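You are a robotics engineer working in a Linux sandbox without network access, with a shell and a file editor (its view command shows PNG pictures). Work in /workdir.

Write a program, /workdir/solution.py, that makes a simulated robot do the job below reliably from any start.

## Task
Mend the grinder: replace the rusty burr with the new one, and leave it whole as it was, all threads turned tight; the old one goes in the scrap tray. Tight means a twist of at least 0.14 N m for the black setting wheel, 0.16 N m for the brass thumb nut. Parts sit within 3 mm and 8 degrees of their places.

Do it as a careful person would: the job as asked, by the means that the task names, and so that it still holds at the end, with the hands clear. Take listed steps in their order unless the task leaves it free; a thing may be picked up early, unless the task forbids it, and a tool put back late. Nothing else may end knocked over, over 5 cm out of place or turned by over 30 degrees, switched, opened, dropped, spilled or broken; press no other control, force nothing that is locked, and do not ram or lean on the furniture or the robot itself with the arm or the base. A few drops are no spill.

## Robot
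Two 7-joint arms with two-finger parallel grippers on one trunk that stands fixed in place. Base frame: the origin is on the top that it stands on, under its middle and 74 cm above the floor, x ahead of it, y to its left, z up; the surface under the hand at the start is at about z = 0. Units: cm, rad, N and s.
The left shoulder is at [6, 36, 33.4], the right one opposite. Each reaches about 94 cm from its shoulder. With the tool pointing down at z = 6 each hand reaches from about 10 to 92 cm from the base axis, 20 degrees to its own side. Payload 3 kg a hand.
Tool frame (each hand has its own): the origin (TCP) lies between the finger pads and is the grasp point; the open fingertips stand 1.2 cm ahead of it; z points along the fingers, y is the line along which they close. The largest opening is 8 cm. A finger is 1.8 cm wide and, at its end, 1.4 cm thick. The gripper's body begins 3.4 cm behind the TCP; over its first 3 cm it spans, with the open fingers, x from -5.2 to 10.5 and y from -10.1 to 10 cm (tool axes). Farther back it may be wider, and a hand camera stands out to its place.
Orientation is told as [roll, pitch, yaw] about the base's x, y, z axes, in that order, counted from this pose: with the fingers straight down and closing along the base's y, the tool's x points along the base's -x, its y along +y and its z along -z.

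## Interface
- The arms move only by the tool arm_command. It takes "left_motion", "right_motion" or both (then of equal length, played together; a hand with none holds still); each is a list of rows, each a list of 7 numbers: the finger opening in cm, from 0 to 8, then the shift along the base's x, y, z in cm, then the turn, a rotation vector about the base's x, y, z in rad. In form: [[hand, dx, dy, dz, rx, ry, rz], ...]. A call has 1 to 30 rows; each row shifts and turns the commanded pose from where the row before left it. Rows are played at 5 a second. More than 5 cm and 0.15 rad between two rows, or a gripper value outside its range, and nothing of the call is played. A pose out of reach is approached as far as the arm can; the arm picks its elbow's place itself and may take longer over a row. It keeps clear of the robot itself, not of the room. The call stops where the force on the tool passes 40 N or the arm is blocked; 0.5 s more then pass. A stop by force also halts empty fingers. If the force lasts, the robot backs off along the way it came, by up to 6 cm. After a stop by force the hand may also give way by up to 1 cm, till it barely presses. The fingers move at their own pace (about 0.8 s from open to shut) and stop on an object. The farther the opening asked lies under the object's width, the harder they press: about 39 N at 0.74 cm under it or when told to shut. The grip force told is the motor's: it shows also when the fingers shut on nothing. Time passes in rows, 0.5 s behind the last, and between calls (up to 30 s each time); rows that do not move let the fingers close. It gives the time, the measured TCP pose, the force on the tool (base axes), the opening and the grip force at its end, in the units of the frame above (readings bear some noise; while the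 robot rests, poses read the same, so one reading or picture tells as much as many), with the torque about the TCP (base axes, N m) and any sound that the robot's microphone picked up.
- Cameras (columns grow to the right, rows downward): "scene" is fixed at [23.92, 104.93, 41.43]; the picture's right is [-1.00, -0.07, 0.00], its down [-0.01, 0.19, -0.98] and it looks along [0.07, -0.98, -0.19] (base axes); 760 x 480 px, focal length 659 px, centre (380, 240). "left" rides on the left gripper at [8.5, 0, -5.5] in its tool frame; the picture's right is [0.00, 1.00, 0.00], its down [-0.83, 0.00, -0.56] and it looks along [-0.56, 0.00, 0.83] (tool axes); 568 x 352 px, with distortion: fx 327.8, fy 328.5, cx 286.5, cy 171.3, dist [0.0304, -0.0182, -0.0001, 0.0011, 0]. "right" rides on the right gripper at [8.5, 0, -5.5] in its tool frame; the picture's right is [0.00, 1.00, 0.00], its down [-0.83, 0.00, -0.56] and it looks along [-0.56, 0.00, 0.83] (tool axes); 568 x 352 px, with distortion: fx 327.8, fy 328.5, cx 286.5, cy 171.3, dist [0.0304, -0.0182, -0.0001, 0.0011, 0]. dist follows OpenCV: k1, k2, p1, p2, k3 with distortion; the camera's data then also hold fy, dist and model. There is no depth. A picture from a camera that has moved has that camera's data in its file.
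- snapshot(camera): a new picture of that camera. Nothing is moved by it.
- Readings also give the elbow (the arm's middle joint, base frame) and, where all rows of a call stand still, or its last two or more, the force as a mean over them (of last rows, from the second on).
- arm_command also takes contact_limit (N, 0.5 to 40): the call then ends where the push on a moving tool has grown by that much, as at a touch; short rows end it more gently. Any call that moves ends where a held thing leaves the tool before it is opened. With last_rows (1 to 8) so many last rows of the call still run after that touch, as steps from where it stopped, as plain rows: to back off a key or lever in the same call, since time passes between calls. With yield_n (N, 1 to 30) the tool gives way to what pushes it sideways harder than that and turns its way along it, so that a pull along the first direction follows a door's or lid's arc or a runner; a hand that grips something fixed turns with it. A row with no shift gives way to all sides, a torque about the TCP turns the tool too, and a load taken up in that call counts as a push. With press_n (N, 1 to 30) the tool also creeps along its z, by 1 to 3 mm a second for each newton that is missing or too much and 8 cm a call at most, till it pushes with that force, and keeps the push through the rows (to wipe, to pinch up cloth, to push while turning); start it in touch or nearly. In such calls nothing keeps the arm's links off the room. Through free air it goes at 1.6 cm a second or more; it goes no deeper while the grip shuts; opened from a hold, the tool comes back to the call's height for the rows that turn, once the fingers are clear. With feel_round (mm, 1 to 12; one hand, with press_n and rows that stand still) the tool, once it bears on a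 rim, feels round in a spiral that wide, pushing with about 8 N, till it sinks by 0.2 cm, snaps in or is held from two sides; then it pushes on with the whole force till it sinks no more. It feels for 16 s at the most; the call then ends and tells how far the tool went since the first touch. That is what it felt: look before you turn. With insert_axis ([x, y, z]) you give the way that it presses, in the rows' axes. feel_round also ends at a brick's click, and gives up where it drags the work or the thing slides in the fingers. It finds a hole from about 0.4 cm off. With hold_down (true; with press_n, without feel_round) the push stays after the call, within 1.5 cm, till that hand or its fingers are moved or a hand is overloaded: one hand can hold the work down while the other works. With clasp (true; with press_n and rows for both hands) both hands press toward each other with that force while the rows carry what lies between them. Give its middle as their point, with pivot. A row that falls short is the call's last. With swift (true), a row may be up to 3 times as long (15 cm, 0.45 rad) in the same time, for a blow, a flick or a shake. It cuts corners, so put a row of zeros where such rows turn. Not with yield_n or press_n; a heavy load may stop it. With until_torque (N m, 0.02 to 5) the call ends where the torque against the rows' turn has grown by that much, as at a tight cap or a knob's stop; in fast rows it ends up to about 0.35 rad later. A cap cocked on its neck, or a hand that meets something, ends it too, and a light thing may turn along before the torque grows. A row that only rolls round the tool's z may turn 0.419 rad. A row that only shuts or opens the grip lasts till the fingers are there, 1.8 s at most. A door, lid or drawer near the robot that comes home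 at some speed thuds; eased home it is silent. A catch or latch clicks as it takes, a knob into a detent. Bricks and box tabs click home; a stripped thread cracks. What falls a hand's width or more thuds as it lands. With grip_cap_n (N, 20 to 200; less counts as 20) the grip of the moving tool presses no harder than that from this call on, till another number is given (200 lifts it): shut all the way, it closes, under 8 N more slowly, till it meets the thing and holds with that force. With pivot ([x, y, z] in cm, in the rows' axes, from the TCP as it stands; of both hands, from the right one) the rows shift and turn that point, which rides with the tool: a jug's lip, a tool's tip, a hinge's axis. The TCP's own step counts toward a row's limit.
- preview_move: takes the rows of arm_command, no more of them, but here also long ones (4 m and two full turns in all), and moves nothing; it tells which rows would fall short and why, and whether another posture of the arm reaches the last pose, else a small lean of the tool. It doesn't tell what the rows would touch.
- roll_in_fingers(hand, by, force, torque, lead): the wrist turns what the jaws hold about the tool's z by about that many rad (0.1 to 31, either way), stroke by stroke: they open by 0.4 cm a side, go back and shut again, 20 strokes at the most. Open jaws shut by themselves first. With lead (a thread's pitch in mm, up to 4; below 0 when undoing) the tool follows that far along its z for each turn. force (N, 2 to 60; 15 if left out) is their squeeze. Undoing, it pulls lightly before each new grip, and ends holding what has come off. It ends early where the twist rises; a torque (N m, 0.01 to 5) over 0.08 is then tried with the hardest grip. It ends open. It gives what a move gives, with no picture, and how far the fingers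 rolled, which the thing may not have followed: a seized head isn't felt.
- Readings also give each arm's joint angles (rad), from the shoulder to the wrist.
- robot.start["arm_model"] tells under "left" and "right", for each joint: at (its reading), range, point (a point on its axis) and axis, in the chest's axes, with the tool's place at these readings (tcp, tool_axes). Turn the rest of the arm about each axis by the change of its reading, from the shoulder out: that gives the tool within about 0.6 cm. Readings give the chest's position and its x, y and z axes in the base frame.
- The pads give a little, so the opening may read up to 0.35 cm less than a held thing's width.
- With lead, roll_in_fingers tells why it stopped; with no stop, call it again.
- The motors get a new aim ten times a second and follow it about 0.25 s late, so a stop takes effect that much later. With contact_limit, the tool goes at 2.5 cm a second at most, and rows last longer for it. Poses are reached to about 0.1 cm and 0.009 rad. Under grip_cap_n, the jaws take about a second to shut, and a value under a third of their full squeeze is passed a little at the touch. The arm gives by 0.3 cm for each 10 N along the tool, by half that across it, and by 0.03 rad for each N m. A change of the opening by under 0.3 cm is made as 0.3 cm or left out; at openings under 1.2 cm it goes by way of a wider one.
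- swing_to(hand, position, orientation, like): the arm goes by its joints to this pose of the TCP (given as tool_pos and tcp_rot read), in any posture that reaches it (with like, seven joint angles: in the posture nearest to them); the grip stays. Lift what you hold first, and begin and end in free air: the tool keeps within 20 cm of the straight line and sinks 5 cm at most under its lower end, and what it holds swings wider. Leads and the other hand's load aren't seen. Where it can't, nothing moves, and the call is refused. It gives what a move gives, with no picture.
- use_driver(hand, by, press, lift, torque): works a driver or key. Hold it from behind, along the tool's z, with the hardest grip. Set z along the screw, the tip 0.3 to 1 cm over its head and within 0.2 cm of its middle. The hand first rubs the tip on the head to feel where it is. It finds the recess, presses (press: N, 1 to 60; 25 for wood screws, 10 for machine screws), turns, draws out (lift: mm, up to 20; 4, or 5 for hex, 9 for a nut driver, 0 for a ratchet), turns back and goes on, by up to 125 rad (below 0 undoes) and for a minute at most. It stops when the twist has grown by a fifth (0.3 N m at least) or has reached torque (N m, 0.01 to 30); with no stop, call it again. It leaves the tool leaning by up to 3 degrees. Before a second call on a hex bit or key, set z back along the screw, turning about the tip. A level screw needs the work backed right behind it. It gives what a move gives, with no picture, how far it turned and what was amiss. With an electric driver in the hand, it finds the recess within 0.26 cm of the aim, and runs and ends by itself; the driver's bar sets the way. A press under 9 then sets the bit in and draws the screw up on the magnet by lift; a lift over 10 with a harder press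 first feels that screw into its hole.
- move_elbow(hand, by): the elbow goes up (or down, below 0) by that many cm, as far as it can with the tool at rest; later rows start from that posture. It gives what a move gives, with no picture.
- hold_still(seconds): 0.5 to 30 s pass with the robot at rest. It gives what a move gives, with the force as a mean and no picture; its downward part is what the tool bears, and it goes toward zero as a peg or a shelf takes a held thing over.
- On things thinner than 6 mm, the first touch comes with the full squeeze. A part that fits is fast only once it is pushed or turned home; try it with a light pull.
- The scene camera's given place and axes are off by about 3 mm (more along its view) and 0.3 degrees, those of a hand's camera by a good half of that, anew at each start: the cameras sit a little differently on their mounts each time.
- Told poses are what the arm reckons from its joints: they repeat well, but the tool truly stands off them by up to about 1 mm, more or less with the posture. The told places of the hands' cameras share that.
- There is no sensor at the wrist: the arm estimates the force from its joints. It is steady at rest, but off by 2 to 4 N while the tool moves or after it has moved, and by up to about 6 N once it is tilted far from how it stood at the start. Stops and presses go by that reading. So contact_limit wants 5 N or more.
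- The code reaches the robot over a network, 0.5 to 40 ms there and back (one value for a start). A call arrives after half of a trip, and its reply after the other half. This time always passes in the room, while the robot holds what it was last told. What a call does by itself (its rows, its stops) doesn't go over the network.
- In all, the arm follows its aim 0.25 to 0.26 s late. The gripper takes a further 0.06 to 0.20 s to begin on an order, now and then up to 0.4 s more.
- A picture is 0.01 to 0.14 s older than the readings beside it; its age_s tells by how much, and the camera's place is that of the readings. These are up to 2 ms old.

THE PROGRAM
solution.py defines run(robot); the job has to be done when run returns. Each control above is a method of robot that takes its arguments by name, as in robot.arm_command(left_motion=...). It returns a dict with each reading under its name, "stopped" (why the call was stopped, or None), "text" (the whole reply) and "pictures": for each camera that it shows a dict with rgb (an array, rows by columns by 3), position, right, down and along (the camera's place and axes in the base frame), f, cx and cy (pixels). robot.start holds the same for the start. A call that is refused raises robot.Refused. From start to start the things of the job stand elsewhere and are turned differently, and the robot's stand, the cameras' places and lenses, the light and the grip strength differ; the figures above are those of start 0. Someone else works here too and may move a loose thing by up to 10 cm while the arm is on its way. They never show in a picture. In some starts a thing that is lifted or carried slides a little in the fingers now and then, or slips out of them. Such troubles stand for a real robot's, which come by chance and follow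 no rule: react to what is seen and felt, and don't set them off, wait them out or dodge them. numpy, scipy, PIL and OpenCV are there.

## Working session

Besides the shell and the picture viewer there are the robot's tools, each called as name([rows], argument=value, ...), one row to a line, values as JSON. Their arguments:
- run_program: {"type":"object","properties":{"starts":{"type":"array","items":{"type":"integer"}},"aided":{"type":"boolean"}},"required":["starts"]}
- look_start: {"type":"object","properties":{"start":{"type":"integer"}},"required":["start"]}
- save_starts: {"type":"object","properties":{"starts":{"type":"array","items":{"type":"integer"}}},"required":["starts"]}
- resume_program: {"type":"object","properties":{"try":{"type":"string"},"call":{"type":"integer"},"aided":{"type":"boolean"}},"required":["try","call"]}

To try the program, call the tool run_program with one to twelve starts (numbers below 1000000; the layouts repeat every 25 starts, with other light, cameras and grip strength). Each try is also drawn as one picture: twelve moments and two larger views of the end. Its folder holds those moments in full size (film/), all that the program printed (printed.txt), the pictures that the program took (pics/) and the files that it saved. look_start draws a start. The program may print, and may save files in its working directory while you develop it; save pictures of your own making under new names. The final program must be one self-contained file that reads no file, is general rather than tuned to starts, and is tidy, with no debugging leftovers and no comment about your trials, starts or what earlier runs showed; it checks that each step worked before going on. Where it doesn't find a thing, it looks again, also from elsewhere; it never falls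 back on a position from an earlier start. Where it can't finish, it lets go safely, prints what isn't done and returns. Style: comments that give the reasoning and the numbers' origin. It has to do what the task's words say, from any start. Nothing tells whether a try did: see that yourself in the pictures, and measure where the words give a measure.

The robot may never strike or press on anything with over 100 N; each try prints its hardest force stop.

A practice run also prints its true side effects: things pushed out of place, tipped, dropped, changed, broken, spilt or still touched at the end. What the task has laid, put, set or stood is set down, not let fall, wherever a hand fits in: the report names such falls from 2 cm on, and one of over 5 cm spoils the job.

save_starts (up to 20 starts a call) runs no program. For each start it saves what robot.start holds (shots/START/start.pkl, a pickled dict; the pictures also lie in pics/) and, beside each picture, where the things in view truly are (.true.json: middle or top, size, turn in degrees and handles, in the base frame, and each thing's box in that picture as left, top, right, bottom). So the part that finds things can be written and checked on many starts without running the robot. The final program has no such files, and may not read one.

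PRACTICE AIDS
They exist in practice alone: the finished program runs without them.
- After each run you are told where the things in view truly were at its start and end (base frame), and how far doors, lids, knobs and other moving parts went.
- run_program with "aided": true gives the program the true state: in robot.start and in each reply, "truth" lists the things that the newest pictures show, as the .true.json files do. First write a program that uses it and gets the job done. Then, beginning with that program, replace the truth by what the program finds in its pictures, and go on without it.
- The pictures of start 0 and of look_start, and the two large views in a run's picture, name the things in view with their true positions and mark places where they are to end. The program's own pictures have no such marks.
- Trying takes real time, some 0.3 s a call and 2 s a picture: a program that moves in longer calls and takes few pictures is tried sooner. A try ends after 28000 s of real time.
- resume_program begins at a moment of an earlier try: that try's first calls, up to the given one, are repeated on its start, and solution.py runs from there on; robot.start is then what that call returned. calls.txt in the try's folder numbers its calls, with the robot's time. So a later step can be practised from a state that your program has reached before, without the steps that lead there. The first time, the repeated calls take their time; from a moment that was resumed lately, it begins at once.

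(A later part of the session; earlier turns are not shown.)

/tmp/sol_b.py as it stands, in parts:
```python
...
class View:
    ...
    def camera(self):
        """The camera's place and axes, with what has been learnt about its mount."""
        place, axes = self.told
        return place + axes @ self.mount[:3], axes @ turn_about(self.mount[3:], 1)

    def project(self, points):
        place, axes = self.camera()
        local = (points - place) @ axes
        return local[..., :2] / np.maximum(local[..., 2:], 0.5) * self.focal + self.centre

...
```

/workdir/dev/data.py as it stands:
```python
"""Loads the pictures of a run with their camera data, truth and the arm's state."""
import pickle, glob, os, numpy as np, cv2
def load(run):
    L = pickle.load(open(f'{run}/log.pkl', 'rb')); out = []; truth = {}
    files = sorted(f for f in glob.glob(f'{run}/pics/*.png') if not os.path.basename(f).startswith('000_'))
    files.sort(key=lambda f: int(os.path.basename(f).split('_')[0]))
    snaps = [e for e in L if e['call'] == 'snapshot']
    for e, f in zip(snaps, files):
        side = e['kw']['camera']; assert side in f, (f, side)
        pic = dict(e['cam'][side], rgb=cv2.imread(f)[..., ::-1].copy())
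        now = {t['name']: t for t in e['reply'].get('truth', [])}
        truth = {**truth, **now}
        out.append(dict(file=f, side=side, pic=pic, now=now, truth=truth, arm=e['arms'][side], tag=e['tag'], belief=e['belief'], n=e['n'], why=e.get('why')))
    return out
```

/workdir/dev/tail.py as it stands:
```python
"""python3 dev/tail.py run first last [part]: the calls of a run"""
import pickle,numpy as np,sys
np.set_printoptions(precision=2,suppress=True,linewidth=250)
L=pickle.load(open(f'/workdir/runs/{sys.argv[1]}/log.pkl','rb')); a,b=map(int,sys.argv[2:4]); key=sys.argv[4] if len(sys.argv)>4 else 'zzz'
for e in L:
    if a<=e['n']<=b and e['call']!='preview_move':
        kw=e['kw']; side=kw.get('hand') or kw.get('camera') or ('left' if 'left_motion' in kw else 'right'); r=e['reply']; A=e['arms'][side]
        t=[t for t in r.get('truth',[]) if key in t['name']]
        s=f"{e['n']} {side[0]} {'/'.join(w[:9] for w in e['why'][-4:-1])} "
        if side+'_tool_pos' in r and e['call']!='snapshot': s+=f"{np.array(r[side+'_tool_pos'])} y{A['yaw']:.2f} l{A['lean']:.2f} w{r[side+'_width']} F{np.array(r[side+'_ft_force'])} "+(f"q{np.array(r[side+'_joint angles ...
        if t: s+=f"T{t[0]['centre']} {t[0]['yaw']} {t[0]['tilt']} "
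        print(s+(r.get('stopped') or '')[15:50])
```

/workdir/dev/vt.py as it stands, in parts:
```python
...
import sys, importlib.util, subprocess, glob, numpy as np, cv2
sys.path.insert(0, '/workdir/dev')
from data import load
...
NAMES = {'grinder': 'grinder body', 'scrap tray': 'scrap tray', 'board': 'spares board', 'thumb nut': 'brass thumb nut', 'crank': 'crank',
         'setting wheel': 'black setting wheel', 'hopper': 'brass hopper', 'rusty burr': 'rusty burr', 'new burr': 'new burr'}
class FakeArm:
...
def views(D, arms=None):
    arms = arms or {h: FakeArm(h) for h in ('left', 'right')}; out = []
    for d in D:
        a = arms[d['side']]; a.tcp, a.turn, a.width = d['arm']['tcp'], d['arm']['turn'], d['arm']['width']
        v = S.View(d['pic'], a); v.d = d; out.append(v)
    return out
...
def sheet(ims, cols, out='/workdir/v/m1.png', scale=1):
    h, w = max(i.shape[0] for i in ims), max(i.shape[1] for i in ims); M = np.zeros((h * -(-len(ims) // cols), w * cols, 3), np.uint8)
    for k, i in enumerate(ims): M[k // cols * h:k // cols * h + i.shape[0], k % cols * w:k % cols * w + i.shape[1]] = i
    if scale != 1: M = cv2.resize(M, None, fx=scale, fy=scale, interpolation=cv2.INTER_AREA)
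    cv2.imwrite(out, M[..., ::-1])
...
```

```bash
cd /workdir; python3 dev/tail.py 028_start46 244 310 wheel | cut -c1-170 | awk 'NR%2==1' | head -30; cat > /tmp/t1.py <<'EOF'
import sys; sys.path.insert(0,'/workdir/dev')
from vt import *
ims=[]
D=load('runs/028_start46'); D=[d for d in D if 150<d['n']<300 or 405<d['n']<432]
for v in views(D):
    v.mount[:]=v.d['arm']['mount']; t=v.d['now'].get('black setting wheel')
    P=np.array(t['centre']) if t else v.d['belief']['setting wheel'][0]
    if np.linalg.norm(P-v.camera()[0])>22: continue
    z=3 if np.linalg.norm(P-v.camera()[0])>13 else 1.6
    c=(v.project(P)*z).astype(int); im=cv2.copyMakeBorder(cv2.resize(np.clip(v.rgb*1.6,0,255).astype(np.uint8),None,fx=z,fy=z,interpolation=cv2.INTER_CUBIC),110,110,110,110,0); c=np.clip(c,0,np.array(im.shape[1::-1])-220); im=im[c[1]:c[1]+220,c[0]:c[0]+220].copy()
    cv2.putText(im,f"{v.d['n']} t{t and t['tilt']}",(3,14),0,.5,(255,255,0),1); ims.append(im)
sheet(ims[:28],7)
EOF
python3 /tmp/t1.py
```

```text
244 l <lambda>/toss/open [ 35.95 -19.98  17.01] y-3.40 l0.90 w7.94 F[ 2.9  1.8 -1.8] 
246 l recover/withdraw/open [ 35.95 -19.99  17.01] y-3.40 l0.90 w7.94 F[ 2.9  1.9 -1.9] 
249 l <genexpr>/travel/play [ 35.94 -19.94  28.75] y-3.40 l0.90 w7.94 F[ 2.1 -0.1 -1. ] 
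251 l overviews/look_at/<genexpr> 
254 l <genexpr>/travel/play [ 39.95 -24.24   9.83] y-2.62 l0.59 w7.94 F[ 1.4  0.7 -0.4] 
257 l <genexpr>/travel/play [ 39.95 -24.19  10.45] y-2.62 l0.59 w7.94 F[ 0.9  0.3 -1.9] 
259 l <genexpr>/look_at/<genexpr> 
262 l travel_to/travel/play [ 43.69 -22.17  10.54] y-3.84 l0.00 w4.97 F[ 0.8 -0.3 -0.6] 
265 l take/reach_for/see 
267 l reach_for/move/play [ 43.67 -22.12   1.4 ] y-3.84 l0.00 w4.97 F[ 1.3 -0.3 -0.6] 
269 l settle/move/play [ 43.66 -22.12   1.4 ] y-3.84 l0.00 w4.97 F[ 1.3 -0.3 -0.8] 
271 l shift/move/play [ 43.7  -22.22   1.29] y-3.84 l0.00 w4.97 F[ 1.3 -1.1 -0.3] 
273 l shift/move/play [ 43.73 -22.13   4.33] y-3.84 l0.00 w3.04 F[ 1.1  0.2 -2.2] T[43.8, -22.1, 3.7] 47.0 180 
276 l travel_to/travel/play [22.67 -6.84 19.32] y-3.93 l0.00 w3.04 F[ 0.7 -0.7 -2.1] T[22.7, -6.9, 18.7] 42.0 180 
279 l settle/move/play [22.66 -6.8  18.89] y-3.93 l-0.00 w3.04 F[ 1.6 -0.6 -0.6] T[22.7, -6.8, 18.2] 42.0 180 
281 l shift/move/play [22.75 -6.97 18.85] y-3.93 l-0.00 w3.04 F[ 1.9 -0.6 -1.1] T[22.8, -7.0, 18.2] 42.0 180 
283 l settle/move/play [22.7  -6.86 18.53] y-3.93 l-0.00 w3.04 F[ 0.6 -1.  -0.5] T[22.7, -6.9, 17.9] 42.0 180 
285 l shift/move/play [22.77 -6.97 18.4 ] y-3.93 l-0.00 w3.04 F[ 1.2 -0.8  0.3] T[22.8, -7.0, 17.7] 42.0 180 
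287 l put_on_sh/release/open [22.75 -6.94 14.46] y-3.93 l-0.00 w4.06 F[ 2.  -0.5 -0.3] T[22.8, -7.0, 13.6] 42.0 180 
289 l settle/move/play [22.66 -6.87 14.97] y-3.93 l0.00 w4.06 F[ 1.4 -0.5 -0.9] T[22.8, -7.0, 13.6] 42.0 180 
291 l shift/move/play [22.71 -6.96 14.88] y-3.93 l0.00 w4.06 F[ 1.1  0.3 -0.9] T[22.8, -7.0, 13.6] 42.0 180 
295 l screw_dow/twist/grip [22.7  -6.95 14.88] y0.52 l0.00 w3.11 F[ 1.9 -0.2 -0.6] T[22.8, -6.9, 13.6] 42.0 180 
297 l screw_dow/twist/open [22.66 -6.98 14.81] y-4.48 l0.00 w4.09 F[ 1.4 -0.4 -1.1] T[22.7, -7.0, 13.6] 116.0 180 
299 l screw_dow/twist/grip [22.66 -6.96 14.79] y0.52 l0.00 w3.08 F[ 0.3 -0.2 -1.1] T[22.7, -6.9, 13.6] 116.0 180 
301 l screw_dow/twist/open [22.73 -7.   14.74] y-4.48 l0.00 w4.06 F[ 0.9 -0.1 -0.6] T[22.7, -6.9, 13.6] -168.0 180 
303 l screw_dow/twist/grip [22.69 -6.99 14.73] y0.52 l0.00 w3.11 F[1.  0.4 0. ] T[22.7, -7.0, 13.6] -168.0 180 
305 l screw_dow/twist/open [22.69 -6.95 14.63] y-4.48 l0.00 w4.13 F[ 0.7 -0.9 -1.3] T[22.7, -6.9, 13.6] -94.0 180 
307 l screw_dow/twist/grip [22.75 -6.97 14.64] y0.52 l0.00 w3.04 F[ 2.  -0.7 -1.1] T[22.7, -7.0, 13.6] -93.0 180 
309 l screw_dow/twist/open [22.72 -6.98 14.61] y-1.20 l0.00 w4.06 F[ 1.5 -1.7 -0.7] T[22.7, -6.9, 13.6] 170.0 180 
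```

View /workdir/v/m1.png

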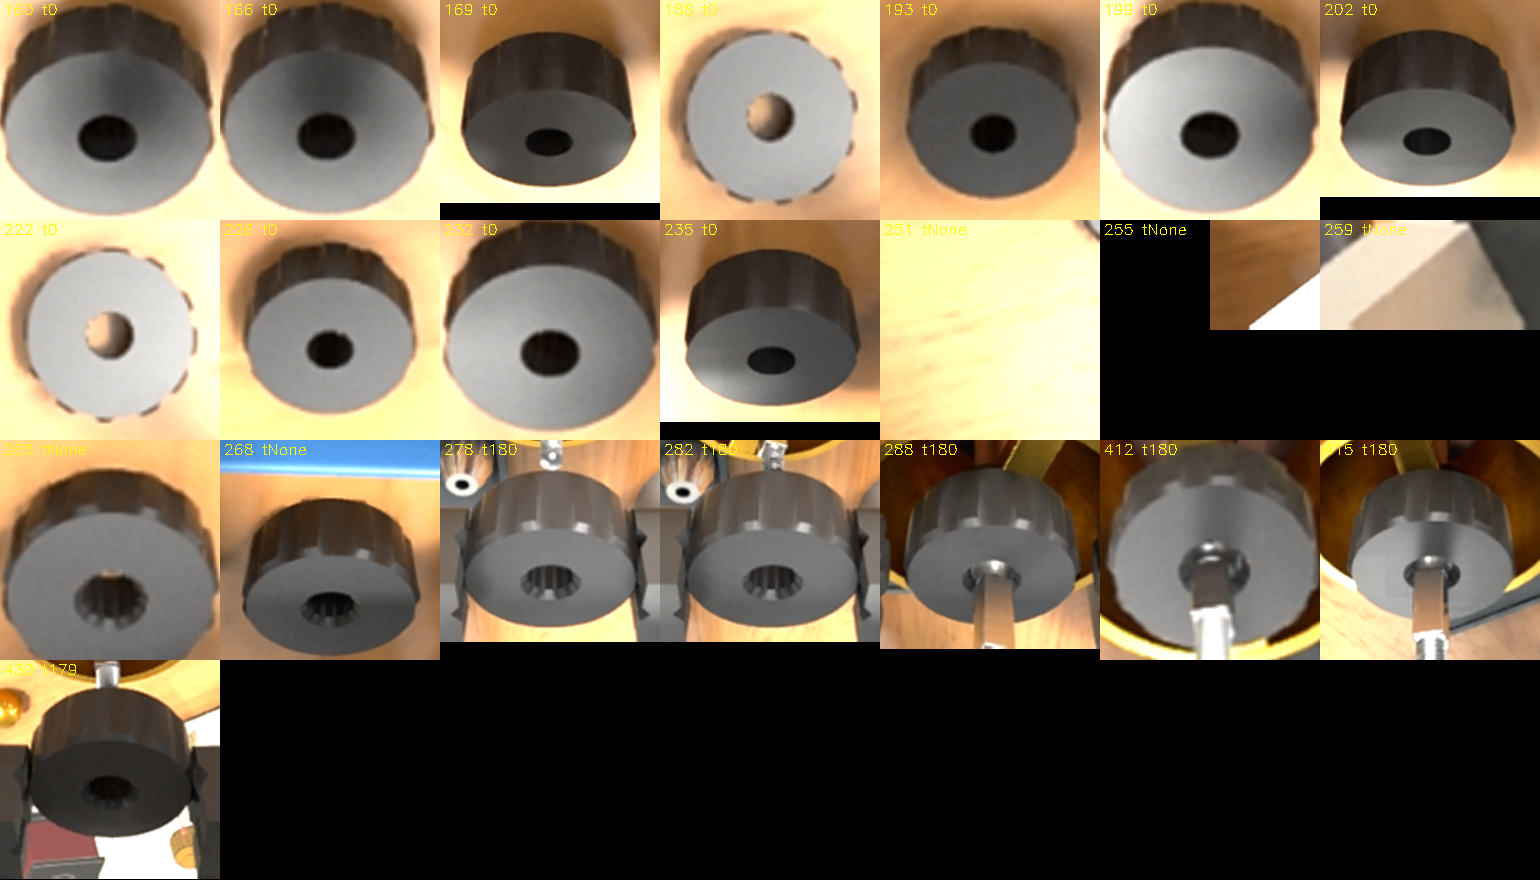

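```bash
cd /workdir; python3 dev/tail.py 028_start49 36 81 "new burr" q | cut -c1-230; python3 dev/tail.py 028_start44 276 304 "nut" q | cut -c1-230
```

```text
37 l travel_to/travel/play [17.21  6.63 20.97] y-3.64 l-0.08 w4.99 F[-0.5 -0.5 -0.5] q[ 0.84 -0.53  0.39  2.9   0.34  0.84 -2.71] e[-3. 41. 64.] T[17.3, 6.5, 1.9] 90.0 0 
38 l travel_to/travel/play [17.27  6.64  8.12] y-3.64 l-0.08 w4.99 F[0.8 0.9 1. ] q[ 0.77 -0.01  0.46  2.93  0.23  0.29 -2.64] e[ 8. 29. 65.] T[17.3, 6.5, 1.9] 90.0 0 
40 l flip/reach_for/see T[17.3, 6.5, 1.9] 90.0 0 
41 l reach_for/move/play [17.34  6.51  8.12] y-3.64 l-0.08 w4.99 F[0.7 1.4 0.6] q[ 0.77 -0.01  0.46  2.93  0.22  0.29 -2.63] e[ 8. 28. 65.] T[17.3, 6.5, 1.9] 90.0 0 
42 l reach_for/move/play [17.3   6.55  2.15] y-3.64 l-0.08 w4.99 F[ 0.8 -0.4  0.3] q[ 0.91  0.27  0.22  2.88 -0.1   0.07 -2.42] e[15. 22. 62.] T[17.3, 6.5, 1.9] 90.0 0 
43 l flip/reach_for/see T[17.3, 6.5, 1.9] 90.0 0 
44 l settle/move/play [17.31  6.56  2.16] y-3.64 l-0.08 w4.99 F[ 0.8 -0.2  0.3] q[ 0.91  0.27  0.22  2.89 -0.1   0.07 -2.42] e[14. 22. 62.] T[17.3, 6.5, 1.9] 90.0 0 
45 l shift/move/play [17.32  6.63  2.09] y-3.64 l-0.08 w4.99 F[ 0.4 -0.6  0.2] q[ 0.91  0.27  0.22  2.89 -0.1   0.06 -2.42] e[15. 22. 62.] T[17.3, 6.5, 1.9] 90.0 0 
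46 l shift/move/play [17.34  6.61  2.1 ] y-3.64 l-0.08 w4.99 F[ 0.5 -0.4  0. ] q[ 0.91  0.27  0.22  2.89 -0.1   0.06 -2.42] e[15. 22. 62.] T[17.3, 6.5, 1.9] 90.0 0 
47 l <lambda>/flip/grip [17.4   6.54  2.17] y-3.64 l-0.08 w3.63 F[-0.2  0.3  1.2] q[ 0.92  0.27  0.21  2.88 -0.1   0.07 -2.41] e[14. 22. 62.] T[17.3, 6.6, 1.9] 91.0 0 1 (left hand): the force on the too
48 l shift/move/play [17.4   6.61  5.15] y-3.64 l-0.09 w3.28 F[ 0.5 -0.4 -1.7] q[ 0.74  0.13  0.41  2.92  0.01  0.16 -2.5 ] e[12. 26. 64.] T[17.3, 6.6, 4.9] 91.0 1 
64 l travel_to/travel/play [17.38  6.61 11.13] y-3.64 l-0.09 w3.28 F[-0.9  0.3 -1.3] q[ 0.7  -0.16  0.56  2.94  0.36  0.42 -2.73] e[ 4. 31. 66.] T[17.3, 6.7, 10.8] 91.0 1 
65 l travel_to/travel/play [21.31 -5.79 12.56] y-4.97 l1.15 w3.28 F[0.6 1.  0.6] q[-0.59  1.39  1.12  2.47 -2.81  0.11 -2.1 ] e[37. 47. 36.] T[21.3, -6.0, 12.4] 0.0 68 13 (left hand): the arm was blocked
66 l set_down/travel_to/travel [21.35 -5.78 12.56] y-4.93 l1.09 w3.28 F[0.9 1.1 0.6] q[-0.58  1.37  1.13  2.47 -2.85  0.1  -2.03] e[37. 47. 36.] T[21.3, -6.0, 12.4] 0.0 68 
68 l travel_to/travel/play [23.21 -8.78 12.54] y-3.40 l0.00 w3.28 F[-2.2  0.7  0.3] q[-0.26  1.26  1.49  2.35 -1.41  1.29 -1.35] e[37. 36. 42.] T[23.2, -8.8, 12.2] 105.0 5 
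69 l set_down/travel_to/travel [23.22 -8.82 12.59] y-3.40 l0.00 w3.28 F[-1.2 -0.4 -0.5] q[ 0.62  0.21  0.55  2.47 -0.23  0.51 -2.04] e[14. 25. 63.] T[23.2, -8.8, 12.3] 105.0 5 
70 l travel_to/travel/play [25.2  -7.97 12.61] y-3.36 l0.00 w3.28 F[ 0.5 -0.3 -1.2] q[ 0.59  0.2   0.54  2.47 -0.22  0.51 -2.04] e[15. 25. 63.] T[25.1, -8.0, 12.3] 107.0 5 
71 l travel_to/travel/play [26.03 -7.9  12.58] y-1.83 l-0.09 w3.28 F[-0.2  0.5 -0.2] q[ 0.74  0.18  0.38  2.5  -0.02  0.4  -0.7 ] e[14. 25. 63.] T[26.0, -8.0, 12.3] -166.0 0 
72 l travel_to/travel/play [26.09 -7.9   6.54] y-1.83 l-0.09 w3.28 F[ 0.7  0.5 -0.5] q[ 0.84  0.35  0.26  2.48 -0.12  0.26 -0.63] e[17. 21. 60.] T[26.1, -8.0, 6.3] -165.0 0 
74 l set_down/move/play [26.06 -7.94  3.1 ] y-1.83 l-0.09 w3.28 F[ 0.7  1.2 -0.2] q[ 0.88  0.45  0.21  2.46 -0.17  0.18 -0.59] e[18. 19. 58.] T[26.0, -8.0, 2.8] -165.0 0 
75 l set_down/move/play [26.03 -7.93  1.58] y-1.83 l-0.09 w3.28 F[0.2 0.  0.2] q[ 0.9   0.5   0.18  2.44 -0.19  0.15 -0.59] e[19. 18. 57.] T[26.0, -8.0, 1.3] -165.0 0 11 (left hand): the force on the to
76 l set_down/release/open [26.03 -7.93  1.57] y-1.83 l-0.09 w4.25 F[ 0.3 -0.4  0. ] q[ 0.9   0.5   0.18  2.44 -0.19  0.15 -0.59] e[19. 18. 57.] T[26.0, -8.0, 1.3] -165.0 0 
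77 l shift/move/play [26.03 -7.87  7.59] y-1.83 l-0.09 w4.25 F[0.2 0.4 0. ] q[ 0.81  0.32  0.29  2.49 -0.12  0.28 -0.63] e[16. 22. 61.] T[26.0, -8.0, 1.3] -165.0 0 
78 l let_go/withdraw/open [26.04 -7.88  7.58] y-1.83 l-0.09 w5.26 F[0.2 0.5 0.1] q[ 0.81  0.32  0.29  2.49 -0.12  0.28 -0.63] e[16. 22. 61.] T[26.0, -8.0, 1.3] -165.0 0 
79 l withdraw/move/play [25.98 -7.93  9.05] y-1.83 l-0.09 w5.26 F[ 0.5  0.4 -0.2] q[ 0.79  0.28  0.32  2.5  -0.09  0.31 -0.65] e[16. 23. 62.] T[26.0, -8.0, 1.3] -165.0 0 
80 r let_go/withdraw/open [-36.99 -77.78  48.02] y-2.37 l0.00 w8.0 F[0.  0.7 0.6] q[-2.25  0.13 -0.13  1.52  0.01  1.49 -0.01] e[ -2. -45.  64.] T[26.0, -8.0, 1.3] -165.0 0 
81 r withdraw/move/play [-36.99 -77.78  48.02] y-2.37 l0.00 w8.0 F[-0.1  0.8  0.6] q[-2.25  0.13 -0.13  1.52  0.01  1.49 -0.01] e[ -2. -45.  64.] T[26.0, -8.0, 1.3] -165.0 0 
276 r take/reach_for/open [29.47 -1.54 10.46] y1.05 l0.00 w4.41 F[ 0.7 -1.3 -1.4] q[ 0.46  0.12  0.48  2.67 -0.16  0.37  0.04] e[ 14. -28.  64.] T[30.4, -0.1, 1.3] 91.0 90 
278 r travel_to/travel/play [30.43 -0.25 10.41] y3.17 l-0.39 w4.41 F[ 0.4 -2.4  0.1] q[-0.12  0.39  0.96  2.44 -0.05  0.74 -2.28] e[ 23. -31.  61.] T[30.4, -0.1, 1.3] 91.0 90 
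279 r reach_for/travel_to/travel [30.43 -0.17 10.46] y3.17 l-0.39 w4.41 F[ 0.9 -2.4 -0.5] q[ 0.56  0.23  0.32  2.43  0.33  0.78 -2.55] e[ 17. -26.  62.] T[30.4, -0.1, 1.3] 91.0 90 
280 r travel_to/travel/play [30.4  -0.21  7.52] y3.17 l-0.39 w4.41 F[ 0.8 -1.4  1.7] q[ 0.56  0.31  0.31  2.42  0.31  0.71 -2.55] e[ 19. -25.  61.] T[30.4, -0.1, 1.3] 91.0 90 
282 r take/reach_for/see T[30.4, -0.1, 1.3] 91.0 90 
283 r reach_for/move/play [30.45 -0.26  7.63] y3.08 l-0.39 w4.41 F[ 0.6 -0.9  1.3] q[ 0.56  0.3   0.32  2.44  0.36  0.68 -2.51] e[ 19. -25.  61.] T[30.4, -0.1, 1.3] 91.0 90 
284 r reach_for/move/play [30.38 -0.25  1.58] y3.08 l-0.39 w4.41 F[ 0.8 -2.5  2.1] q[ 0.59  0.48  0.29  2.4   0.36  0.55 -2.54] e[ 23. -22.  58.] T[30.4, -0.1, 1.3] 91.0 90 
285 r take/reach_for/see T[30.4, -0.1, 1.3] 91.0 90 
286 r settle/move/play [30.31 -0.26  1.59] y3.14 l-0.39 w4.41 F[ 0.  -1.7  1. ] q[ 0.6   0.48  0.28  2.4   0.32  0.56 -2.57] e[ 23. -22.  58.] T[30.4, -0.1, 1.3] 91.0 90 
287 r shift/move/play [30.4  -0.21  1.55] y3.14 l-0.39 w4.41 F[-0.1 -2.   0.9] q[ 0.6   0.48  0.28  2.4   0.32  0.57 -2.57] e[ 23. -22.  58.] T[30.4, -0.1, 1.3] 91.0 90 
288 r shift/move/play [30.39 -0.22  1.55] y3.14 l-0.39 w4.41 F[-0.1 -2.   0.9] q[ 0.6   0.48  0.28  2.4   0.32  0.57 -2.57] e[ 23. -22.  58.] T[30.4, -0.1, 1.3] 91.0 90 
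289 r bring/take/grip [30.39 -0.22  1.54] y3.14 l-0.39 w2.43 F[-0.1 -2.   1. ] q[ 0.6   0.48  0.28  2.4   0.32  0.57 -2.57] e[ 23. -22.  58.] T[30.4, -0.2, 1.3] 90.0 90 
290 r shift/move/play [30.28 -0.19  4.6 ] y3.14 l-0.39 w2.43 F[ 1.1 -0.8 -0.3] q[ 0.58  0.39  0.3   2.42  0.33  0.63 -2.55] e[ 21. -23.  60.] T[30.2, -0.2, 4.3] 90.0 90 
292 r travel_to/travel/play [30.28 -0.2   9.62] y3.14 l-0.39 w2.43 F[ 0.5 -1.6 -0.5] q[ 0.56  0.25  0.32  2.44  0.34  0.75 -2.53] e[ 18. -26.  62.] T[30.3, -0.2, 9.3] 90.0 90 
293 r travel_to/travel/play [30.27 -0.17  9.57] y4.85 l0.90 w2.43 F[-0.6  0.6  0.7] q[-0.69  1.18  1.    2.47 -2.32  0.02 -2.57] e[ 34. -50.  41.] T[30.3, 0.1, 9.4] 143.0 16 
294 r set_down/travel_to/travel [30.25 -0.22  9.57] y4.85 l0.90 w2.43 F[-1.   0.   0.7] q[-0.61  1.09  1.04  2.38 -2.75 -0.06 -2.01] e[ 35. -47.  44.] T[30.3, 0.1, 9.4] 143.0 16 
295 r travel_to/travel/play [26.    2.85  9.55] y4.97 l0.90 w2.43 F[ 0.7 -0.6  0.5] q[-0.5   1.11  1.01  2.4  -2.54 -0.04 -2.27] e[ 36. -44.  43.] T[26.0, 3.2, 9.4] 150.0 16 
296 r set_down/travel_to/travel [26.02  2.84  9.57] y4.97 l0.90 w2.43 F[ 0.4 -0.2  1.2] q[-0.49  1.1   1.02  2.39 -2.62 -0.05 -2.17] e[ 36. -44.  44.] T[26.0, 3.2, 9.4] 150.0 16 
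297 r travel_to/travel/play [26.07  2.89  6.54] y4.97 l0.90 w2.43 F[-0.6 -0.9  1.8] q[-0.48  1.2   0.96  2.36 -2.62 -0.02 -2.26] e[ 37. -44.  40.] T[26.0, 3.2, 6.4] 150.0 16 
298 r set_down/travel_to/travel [26.03  2.9   6.59] y4.97 l0.90 w2.43 F[-0.7 -0.4  1. ] q[-0.46  1.18  0.97  2.34 -2.7  -0.03 -2.15] e[ 37. -44.  41.] T[26.0, 3.2, 6.4] 150.0 16 
300 r set_down/move/play [26.36  3.    4.84] y4.97 l0.90 w2.43 F[-0.3 -0.4 -0.5] q[-0.47  1.25  0.93  2.32 -2.65 -0.01 -2.28] e[ 37. -44.  39.] T[26.3, 3.3, 4.7] 150.0 16 2 (right hand): the arm was blocked
301 r set_down/move/play [26.37  2.96  4.02] y4.97 l0.90 w2.43 F[0.3 0.1 1.1] q[-0.49  1.3   0.91  2.33 -2.56  0.02 -2.42] e[ 37. -45.  37.] T[26.3, 3.2, 3.9] 150.0 16 6 (right hand): the arm was blocked
302 r set_down/move/play [26.31  3.11  3.72] y4.97 l0.90 w2.43 F[ 0.1 -0.8  1.9] q[-0.5   1.32  0.9   2.33 -2.5   0.02 -2.5 ] e[ 37. -46.  36.] T[26.3, 3.4, 3.6] 150.0 16 5 (right hand): the arm was blocked
303 r shift/move/play [26.3   3.07  7.73] y4.97 l0.90 w2.43 F[-0.2 -0.4 -1.4] q[-0.51  1.2   0.97  2.4  -2.44 -0.   -2.46] e[ 37. -45.  41.] T[26.3, 3.4, 7.6] 150.0 16 
304 r set_down/travel_to/travel [26.31  3.08  7.68] y4.97 l0.90 w2.43 F[-1.4 -0.2  0.1] q[-0.45  1.13  1.01  2.33 -2.83 -0.05 -1.96] e[ 36. -43.  43.] T[26.3, 3.4, 7.5] 150.0 16 
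```

View /workdir/runs/028_start49/film.png

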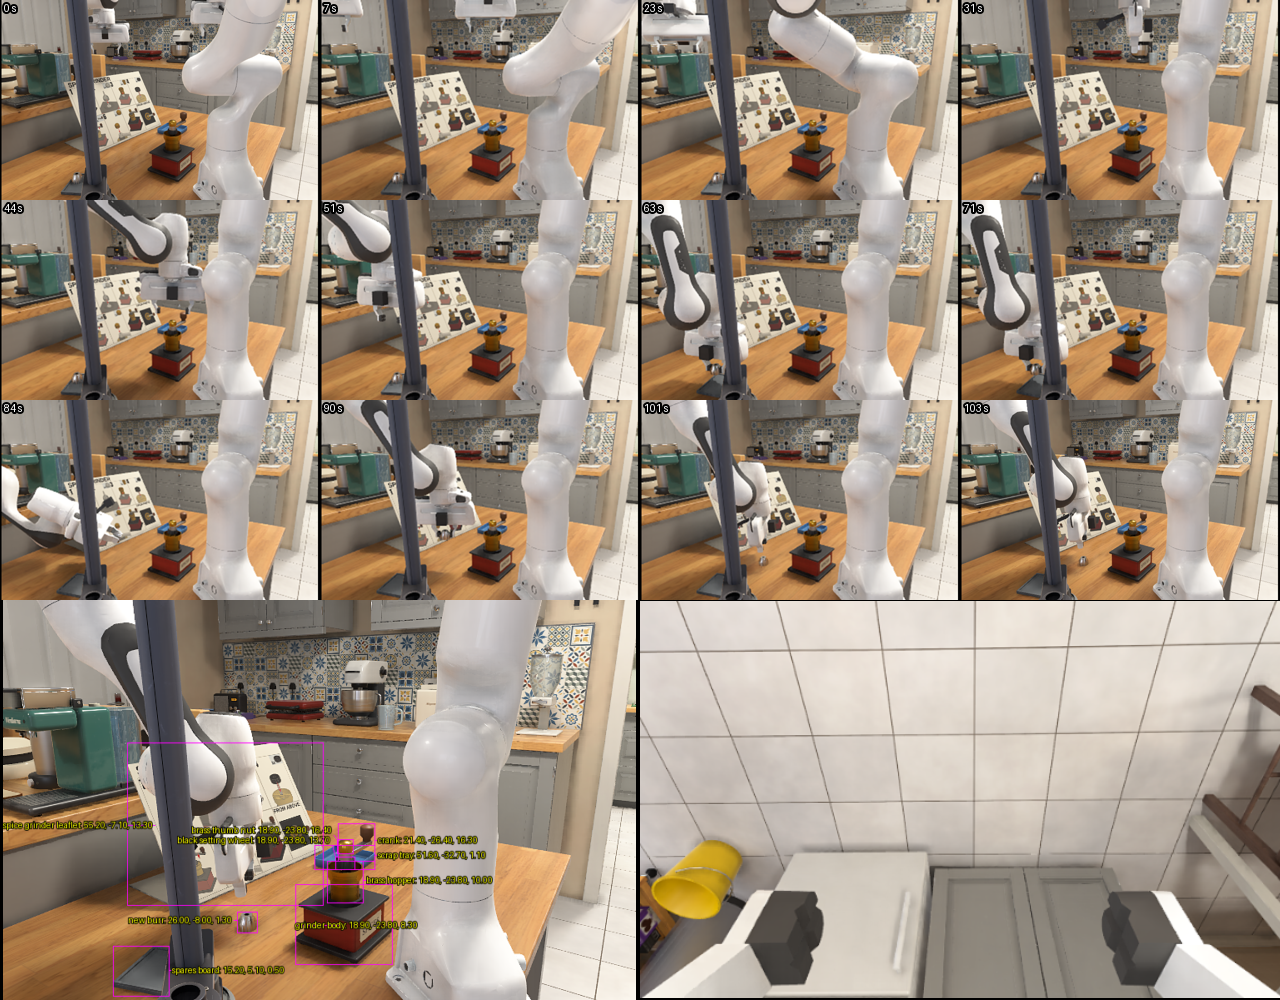

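```bash
cd /workdir; cat dev/build.sh; wc -l dev/src/*; ls dev; ls runs | tail -20
```

```text
#!/bin/bash
# usage: build.sh [extra files]  -> /workdir/solution.py
cd /workdir/dev
cat src/[a-z]*_*.py "$@" > ../solution.py && python3 -m py_compile ../solution.py && wc -l ../solution.py
   60 dev/src/a_head.py
  213 dev/src/b_shapes.py
  286 dev/src/c_vision.py
   59 dev/src/cz_table.py
  411 dev/src/d_arm.py
  789 dev/src/e_job.py
 1818 total
aid.py
aid_old.py
base0.py
build.sh
bundle.py
data.py
dbg.py
e1.py
e10.py
e11.py
e12.py
e13.py
e14.py
e15.py
e16.py
e2.py
e3.py
e4.py
e5.py
e6.py
e7.py
e8.py
e9.py
ed.py
mock.py
mocks.sh
mont.py
plan.py
plans.py
plans_now.py
sab.py
src
survey_only.py
t_home.py
t_line.py
t_lump.py
t_survey.py
tail.py
trace.py
vt.py
027_start54
027_start55
027_start57
027_start58
027_start59
027_start60
027_start62
027_start63
028_start32
028_start40
028_start43
028_start44
028_start45
028_start46
028_start49
028_start52
028_start54
028_start55
028_start59
028_start60
```

```bash
cd /workdir; cat dev/src/a_head.py dev/src/b_shapes.py
```

```text
"""Mend the spice grinder: change its rusty burr for the new one.

From the top down the shaft carries a thumb nut, the crank, the setting wheel, the hopper and
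the burr.  They are taken off in that order and stood on the table, the rusty burr goes into
the scrap tray, and the stack is built up again on the new burr and screwed tight.

Lengths are in cm, angles in rad, forces in N and twists in N m, all in the base frame.
"""
import itertools
from dataclasses import dataclass, replace

import cv2
import numpy as np
from scipy import ndimage
from scipy.linalg import block_diag
from scipy.sparse.csgraph import dijkstra
from scipy.spatial import ConvexHull
from scipy.spatial.transform import Rotation

UP = np.array([0.0, 0.0, 1.0])
TURN = 2 * np.pi


class Stuck(Exception):
    """The job cannot go on."""


class Lost(Exception):
    """A step has failed and is to be tried afresh, after a search for the thing, if one is named."""

    def __init__(self, message, thing=None):
        super().__init__(message)
        self.thing = thing


class NoWay(Lost):
    """An arm cannot get to where it was meant to go."""


def turn_about(axis, angle):
    return Rotation.from_rotvec(np.asarray(axis, float) * angle).as_matrix()


def heading(angle):
    return np.array([np.cos(angle), np.sin(angle), 0.0])


def wrap(angle, period=TURN):
    return (angle + period / 2) % period - period / 2


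def unit(vector):
    return vector / max(np.linalg.norm(vector), 1e-9)


def apart(a, b):
    """Distance between two points as seen from above."""
    return float(np.hypot(a[0] - b[0], a[1] - b[1]))


# ------------------------------------------------------------------------------------------------
# The things: their measured shapes and how each is handled
# ------------------------------------------------------------------------------------------------

def circle(radius, z, x=0.0, count=32):
    angles = np.arange(count) * TURN / count
    return np.column_stack([x + radius * np.cos(angles), radius * np.sin(angles), np.full(count, float(z))])


def oblong(x0, x1, half, z, cut=0.0):
    """The corners of a level rectangle, cut off by so much."""
    side = [(x0, half - cut), (x0 + cut, half), (x1 - cut, half), (x1, half - cut)]
    return np.array([(x, y, z) for x, y in side] + [(x, -y, z) for x, y in side[::-1]], float)


def square(half, z, cut=0.0):
    return oblong(-half, half, half, z, cut)


def lathe(*profile, x=0.0):
    """A round piece, from (radius, height) pairs."""
    return [circle(radius, z, x) for radius, z in profile]


def slab(half, z0, z1, bevel=0.0):
    """A square piece with bevelled edges."""
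    return [square(half - bevel, z0), square(half, z0 + bevel, bevel),
            square(half, z1 - bevel, bevel), square(half - bevel, z1)]


def along_loop(loop, spacing, measure=None):
    """Evenly spaced points on a closed line, and the way the line runs at each.

    The spacing is taken along measure, another drawing of the same line, if that is given.
    """
    measure = loop if measure is None else measure
    lengths = np.linalg.norm(np.roll(measure, -1, 0) - measure, axis=1)
    ends = np.cumsum(lengths)
    count = int(np.clip(ends[-1] / spacing, 8, 300))
    marks = (np.arange(count) + 0.5) * ends[-1] / count
    side = np.searchsorted(ends, marks)
    runs = (np.roll(loop, -1, 0) - loop)[side]
    return loop[side] + runs * (1 - (ends[side] - marks) / lengths[side])[:, None], runs


class Shape:
    """A thing's form in its own axes, with the origin under its middle and z along its axis.

    pieces: convex pieces, each a list of level loops; their outlines show as edges in a picture.
    rims:   further loops that show as edges.
    marks:  (colour, weight, points): what colour a picture has, or lacks, where the points fall.
    """

    def __init__(self, pieces, rims=(), marks=()):
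        self.pieces, self.rims, self.marks = list(pieces), list(rims), list(marks)
        self.colour = marks[0][0] if marks else None
        self.corners = [np.vstack(piece) for piece in pieces]
        self.faces = [np.unique(ConvexHull(corners).equations.round(3), axis=0) for corners in self.corners]
        layers = [layer for piece in pieces for low, high in zip(piece, piece[1:])
                  for layer in np.linspace(low, high, int(abs(high[0, 2] - low[0, 2]) / 1.5) + 2)]
        points = np.vstack([along_loop(layer, 0.7)[0] for layer in layers])
        self.cloud = points[np.unique(np.round(points / 0.5), axis=0, return_index=True)[1]]
        self.extremes = np.vstack(self.corners)

    def carrying(self, other, height):
        """This shape with another one on its axis."""
        lift = height * UP
        return Shape(self.pieces + [[loop + lift for loop in piece] for piece in other.pieces],
                     self.rims + [rim + lift for rim in other.rims],
                     self.marks + [(colour, weight / 2, points + lift) for colour, weight, points in other.marks if colour == 'brass'])


def dots(radius, z, x=0.0):
    return circle(radius, z, x, 10)


def frame(half, z):
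    return along_loop(square(half, z), half / 2)[0]


SHAFT_TOP = 16.6
BODY = Shape([slab(5.93, 0, 1.3, 0.15), slab(4.88, 1.3, 6.72), slab(5.47, 6.72, 7.04, 0.15),
              lathe((0.38, 7.1), (0.38, 14.3), (0.21, 16.5))], [circle(2.57, 7.84)],
             marks=[('grey', 1.0, frame(4.7, 7.1)), ('grey', -0.7, frame(6.8, 7.1)), ('wood', 0.3, dots(11.5, 0))])
TRAY = Shape([[square(5.25, 0, 0.73), square(5.45, 2.05, 0.73)]],
             marks=[('blue', 1.0, frame(4.5, 1.5)), ('blue', -0.7, frame(6.5, 1.5))])
BOARD = Shape([slab(4.97, 0, 0.85)], [square(4.52, 0.85)],
              marks=[('grey', 1.0, frame(4.2, 0.6)), ('grey', -0.7, frame(6.0, 0.6)), ('wood', 0.3, frame(6.0, 0.6))])
NUT = Shape([lathe((1.15, 0), (1.23, 0.2), (1.23, 1.17), (1.14, 1.37), (0.91, 1.62), (0.25, 1.72))],
            [circle(1.15, 0), circle(0.3, 0)],
            marks=[('brass', 1.0, dots(0.7, 0.9)), ('brass', -0.6, dots(2.3, 0.9))])
WHEEL = Shape([lathe((1.53, 0), (1.53, 1.24))], [circle(1.53, 1.24), circle(0.42, 1.24), circle(0.42, 0)],
              marks=[('dark', 1.0, dots(1.0, 0.7)), ('dark', -0.6, dots(2.6, 0.7))])
BURR_PIECES = [lathe((1.67, 0), (1.68, 1.25), (1.36, 1.9), (0.95, 2.57))]
# Bright steel mirrors what it stands on, so a burr's outline is faint and its hole counts threefold.
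BURR_RIMS = [circle(0.95, 2.57)] + 3 * [circle(0.45, 2.57), circle(0.45, 0)]
BURR = Shape(BURR_PIECES, BURR_RIMS, marks=[('grey', 1.0, dots(0.7, 2.6))])
RUSTY = Shape(BURR_PIECES, BURR_RIMS, marks=[('rust', 1.0, dots(1.0, 1.3)), ('rust', -0.6, dots(3.0, 1.3))])
HOPPER = Shape([lathe((2.38, 0), (2.34, 3.3)), lathe((2.34, 3.3), (2.82, 4.7), (2.86, 5.8))],
               [circle(2.86, 5.8), circle(2.66, 5.8), circle(1.0, 5.8), circle(0.43, 5.8),
                circle(2.38, 0), circle(1.9, 0), oblong(1.0, 2.6, 0.4, 5.8), oblong(-2.6, -1.0, 0.4, 5.8)],
               marks=[('brass', 1.0, np.vstack([dots(2.3, 5.3), dots(1.5, 2.5)])), ('brass', -0.6, dots(5.0, 3.0))])
CRANK = Shape([lathe((1.08, 0), (1.08, 1.27)), [oblong(0.8, 7.9, 0.64, 0.75), oblong(0.8, 7.9, 0.64, 1.0)],
               lathe((0.6, 1.0), (0.72, 1.45), (1.17, 2.1), (1.16, 3.48), (0.8, 3.85), x=7.08)],
              [circle(1.08, 1.27), square(0.3, 1.27), circle(1.08, 0)],
              marks=[('grey', 1.0, np.vstack([dots(0.6, 1.0), np.linspace((1.5, 0, 0.9), (5.5, 0, 0.9), 10)])),
                     ('grey', -0.6, oblong(-2.5, 6, 2.3, 0.6, 2.0))])


@dataclass(eq=False)
class Thing:
    name: str
    shape: Shape
    place: np.ndarray = None
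    turn: np.ndarray = None

    @property
    def yaw(self):
        return float(np.arctan2(self.turn[1, 0], self.turn[0, 0]))

    @property
    def tilt(self):
        return float(np.arccos(np.clip(self.turn[2, 2], -1, 1)))

    @property
    def round(self):
        return False

    def stand(self, place, yaw=0.0):
        self.place, self.turn = np.array(place, float), turn_about(UP, yaw)

    def world(self, points):
        return self.place + points @ self.turn.T


@dataclass(eq=False)
class Part(Thing):
    seat: float = 0.0  # the height of its foot on the grinder
    grip: float = 0.0  # the TCP's height over its foot: the fingertips stay just off what it stands on
    width: float = 0.0  # between the shut fingers
    opening: float = 0.0  # of the fingers on their way round it
    lean: float = 0.0  # of the hand that takes it off the shaft or puts it on
    holds: tuple = ()  # its yaws as seen from the hand, if it is not round
    rests: tuple = ()  # the turns in which it can lie on the table, upright first
    handles: tuple = ()  # points in round pieces, by which it is gripped when it has fallen over
    pitch: float = 0.0  # of its thread
    entry: float = 0.0  # how far over its seat the thread begins
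    tight: float = 0.0  # the twist that the task asks for
    squeeze: float = 40.0  # while it is screwed on
    mounted: bool = True
    rise: float = 0.0  # how far over its seat it now sits
    in_hand: tuple = None
    tumbled: bool = False  # whether it was gripped as it lay, rather than upright about its axis

    @property
    def fallen(self):
        return self.tilt > 0.25

    @property
    def round(self):
        """Whether it looks the same at any yaw."""
        return not self.holds and abs(self.turn[2, 2]) > 0.95

    def lay(self, point, spot, turn):
        """Rest the part in that turn on the level of a spot, with a point of it over the spot."""
        self.place, self.turn = spot - np.append(turn[:2] @ point, (self.shape.extremes @ turn[2]).min()), turn

    def resting_tilt(self, tilt):
        """Upright, on its side or upside down: how it ends at the worst if let go of at a tilt."""
        edge = np.arctan2(self.width / 2, self.shape.cloud[:, 2].mean())  # where its middle is over its rim
        return np.digitize(tilt + 0.17, [edge, np.pi - edge]) * TURN / 4

    def come_to_rest(self, spot):
        tilt = self.resting_tilt(self.tilt) * self.tumbled
        self.turn = turn_about(unit(np.cross(self.turn[:, 2], UP)), self.tilt - tilt) @ self.turn
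        self.lay(np.zeros(3), spot, self.turn if tilt else turn_about(UP, self.yaw) @ self.rests[0])

    def hold(self, tool):
        """Note where the part sits in the axes of a tool that grips it as it stands."""
        self.in_hand = (self.place - tool.tcp) @ tool.turn, tool.turn.T @ self.turn
        self.tumbled = self.fallen or apart(tool.tcp, self.place) > 0.6

    def follow(self, tool):
        self.place, self.turn = tool.tcp + tool.turn @ self.in_hand[0], tool.turn @ self.in_hand[1]

    def depth(self, ups):
        """How far the held part reaches under the TCP, given the way up in the tool's axes."""
        return -((self.in_hand[0] + self.shape.extremes @ self.in_hand[1].T) @ ups.T).min(0)

    def upright_lean(self):
        """The lean of the hand at which the held part stands upright."""
        x, _, z = self.in_hand[1][:, 2]
        return float(np.arctan2(x, -z))


def make_parts():
    tipped = lambda *degrees: tuple(turn_about([0, 1, 0], np.radians(angle)) for angle in degrees)
    on_axis = lambda *heights: tuple(z * UP for z in heights)
    behind = np.radians([0, 8, -8, 15, -15])
    burr = dict(seat=7.7, width=3.3, opening=5.0, lean=np.radians(44), rests=tipped(0, 90, 120, 180), handles=on_axis(0.8))
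    return (Part('thumb nut', NUT, seat=15.6, grip=1.3, width=2.42, opening=4.4, rests=tipped(0, 90, 180),
                 handles=on_axis(0.75), pitch=0.08, entry=0.5, tight=0.16),
            Part('crank', CRANK, seat=14.3, grip=1.35, width=2.05, opening=4.0, holds=(*behind, *(np.pi + behind[::-1])),
                 rests=tipped(2) + tuple(turn_about([1, 0, 0], angle) for angle in np.radians([77, -77, 105, -105])),
                 handles=(np.array([7.08, 0, 2.8]),)),
            Part('setting wheel', WHEEL, seat=13.0, grip=1.35, width=3.08, opening=5.0, rests=tipped(0, 90),
                 handles=on_axis(0.62), pitch=0.125, entry=0.52, tight=0.14, squeeze=30.0),
            Part('hopper', HOPPER, seat=7.1, grip=6.5, width=5.7, opening=7.7, holds=tuple(np.arange(36) * TURN / 36),
                 rests=tipped(0, 83, 180), handles=on_axis(5.2, 1.2)),
            Part('rusty burr', RUSTY, grip=1.75, **burr),
            Part('new burr', BURR, grip=1.9, mounted=False, **burr))
```

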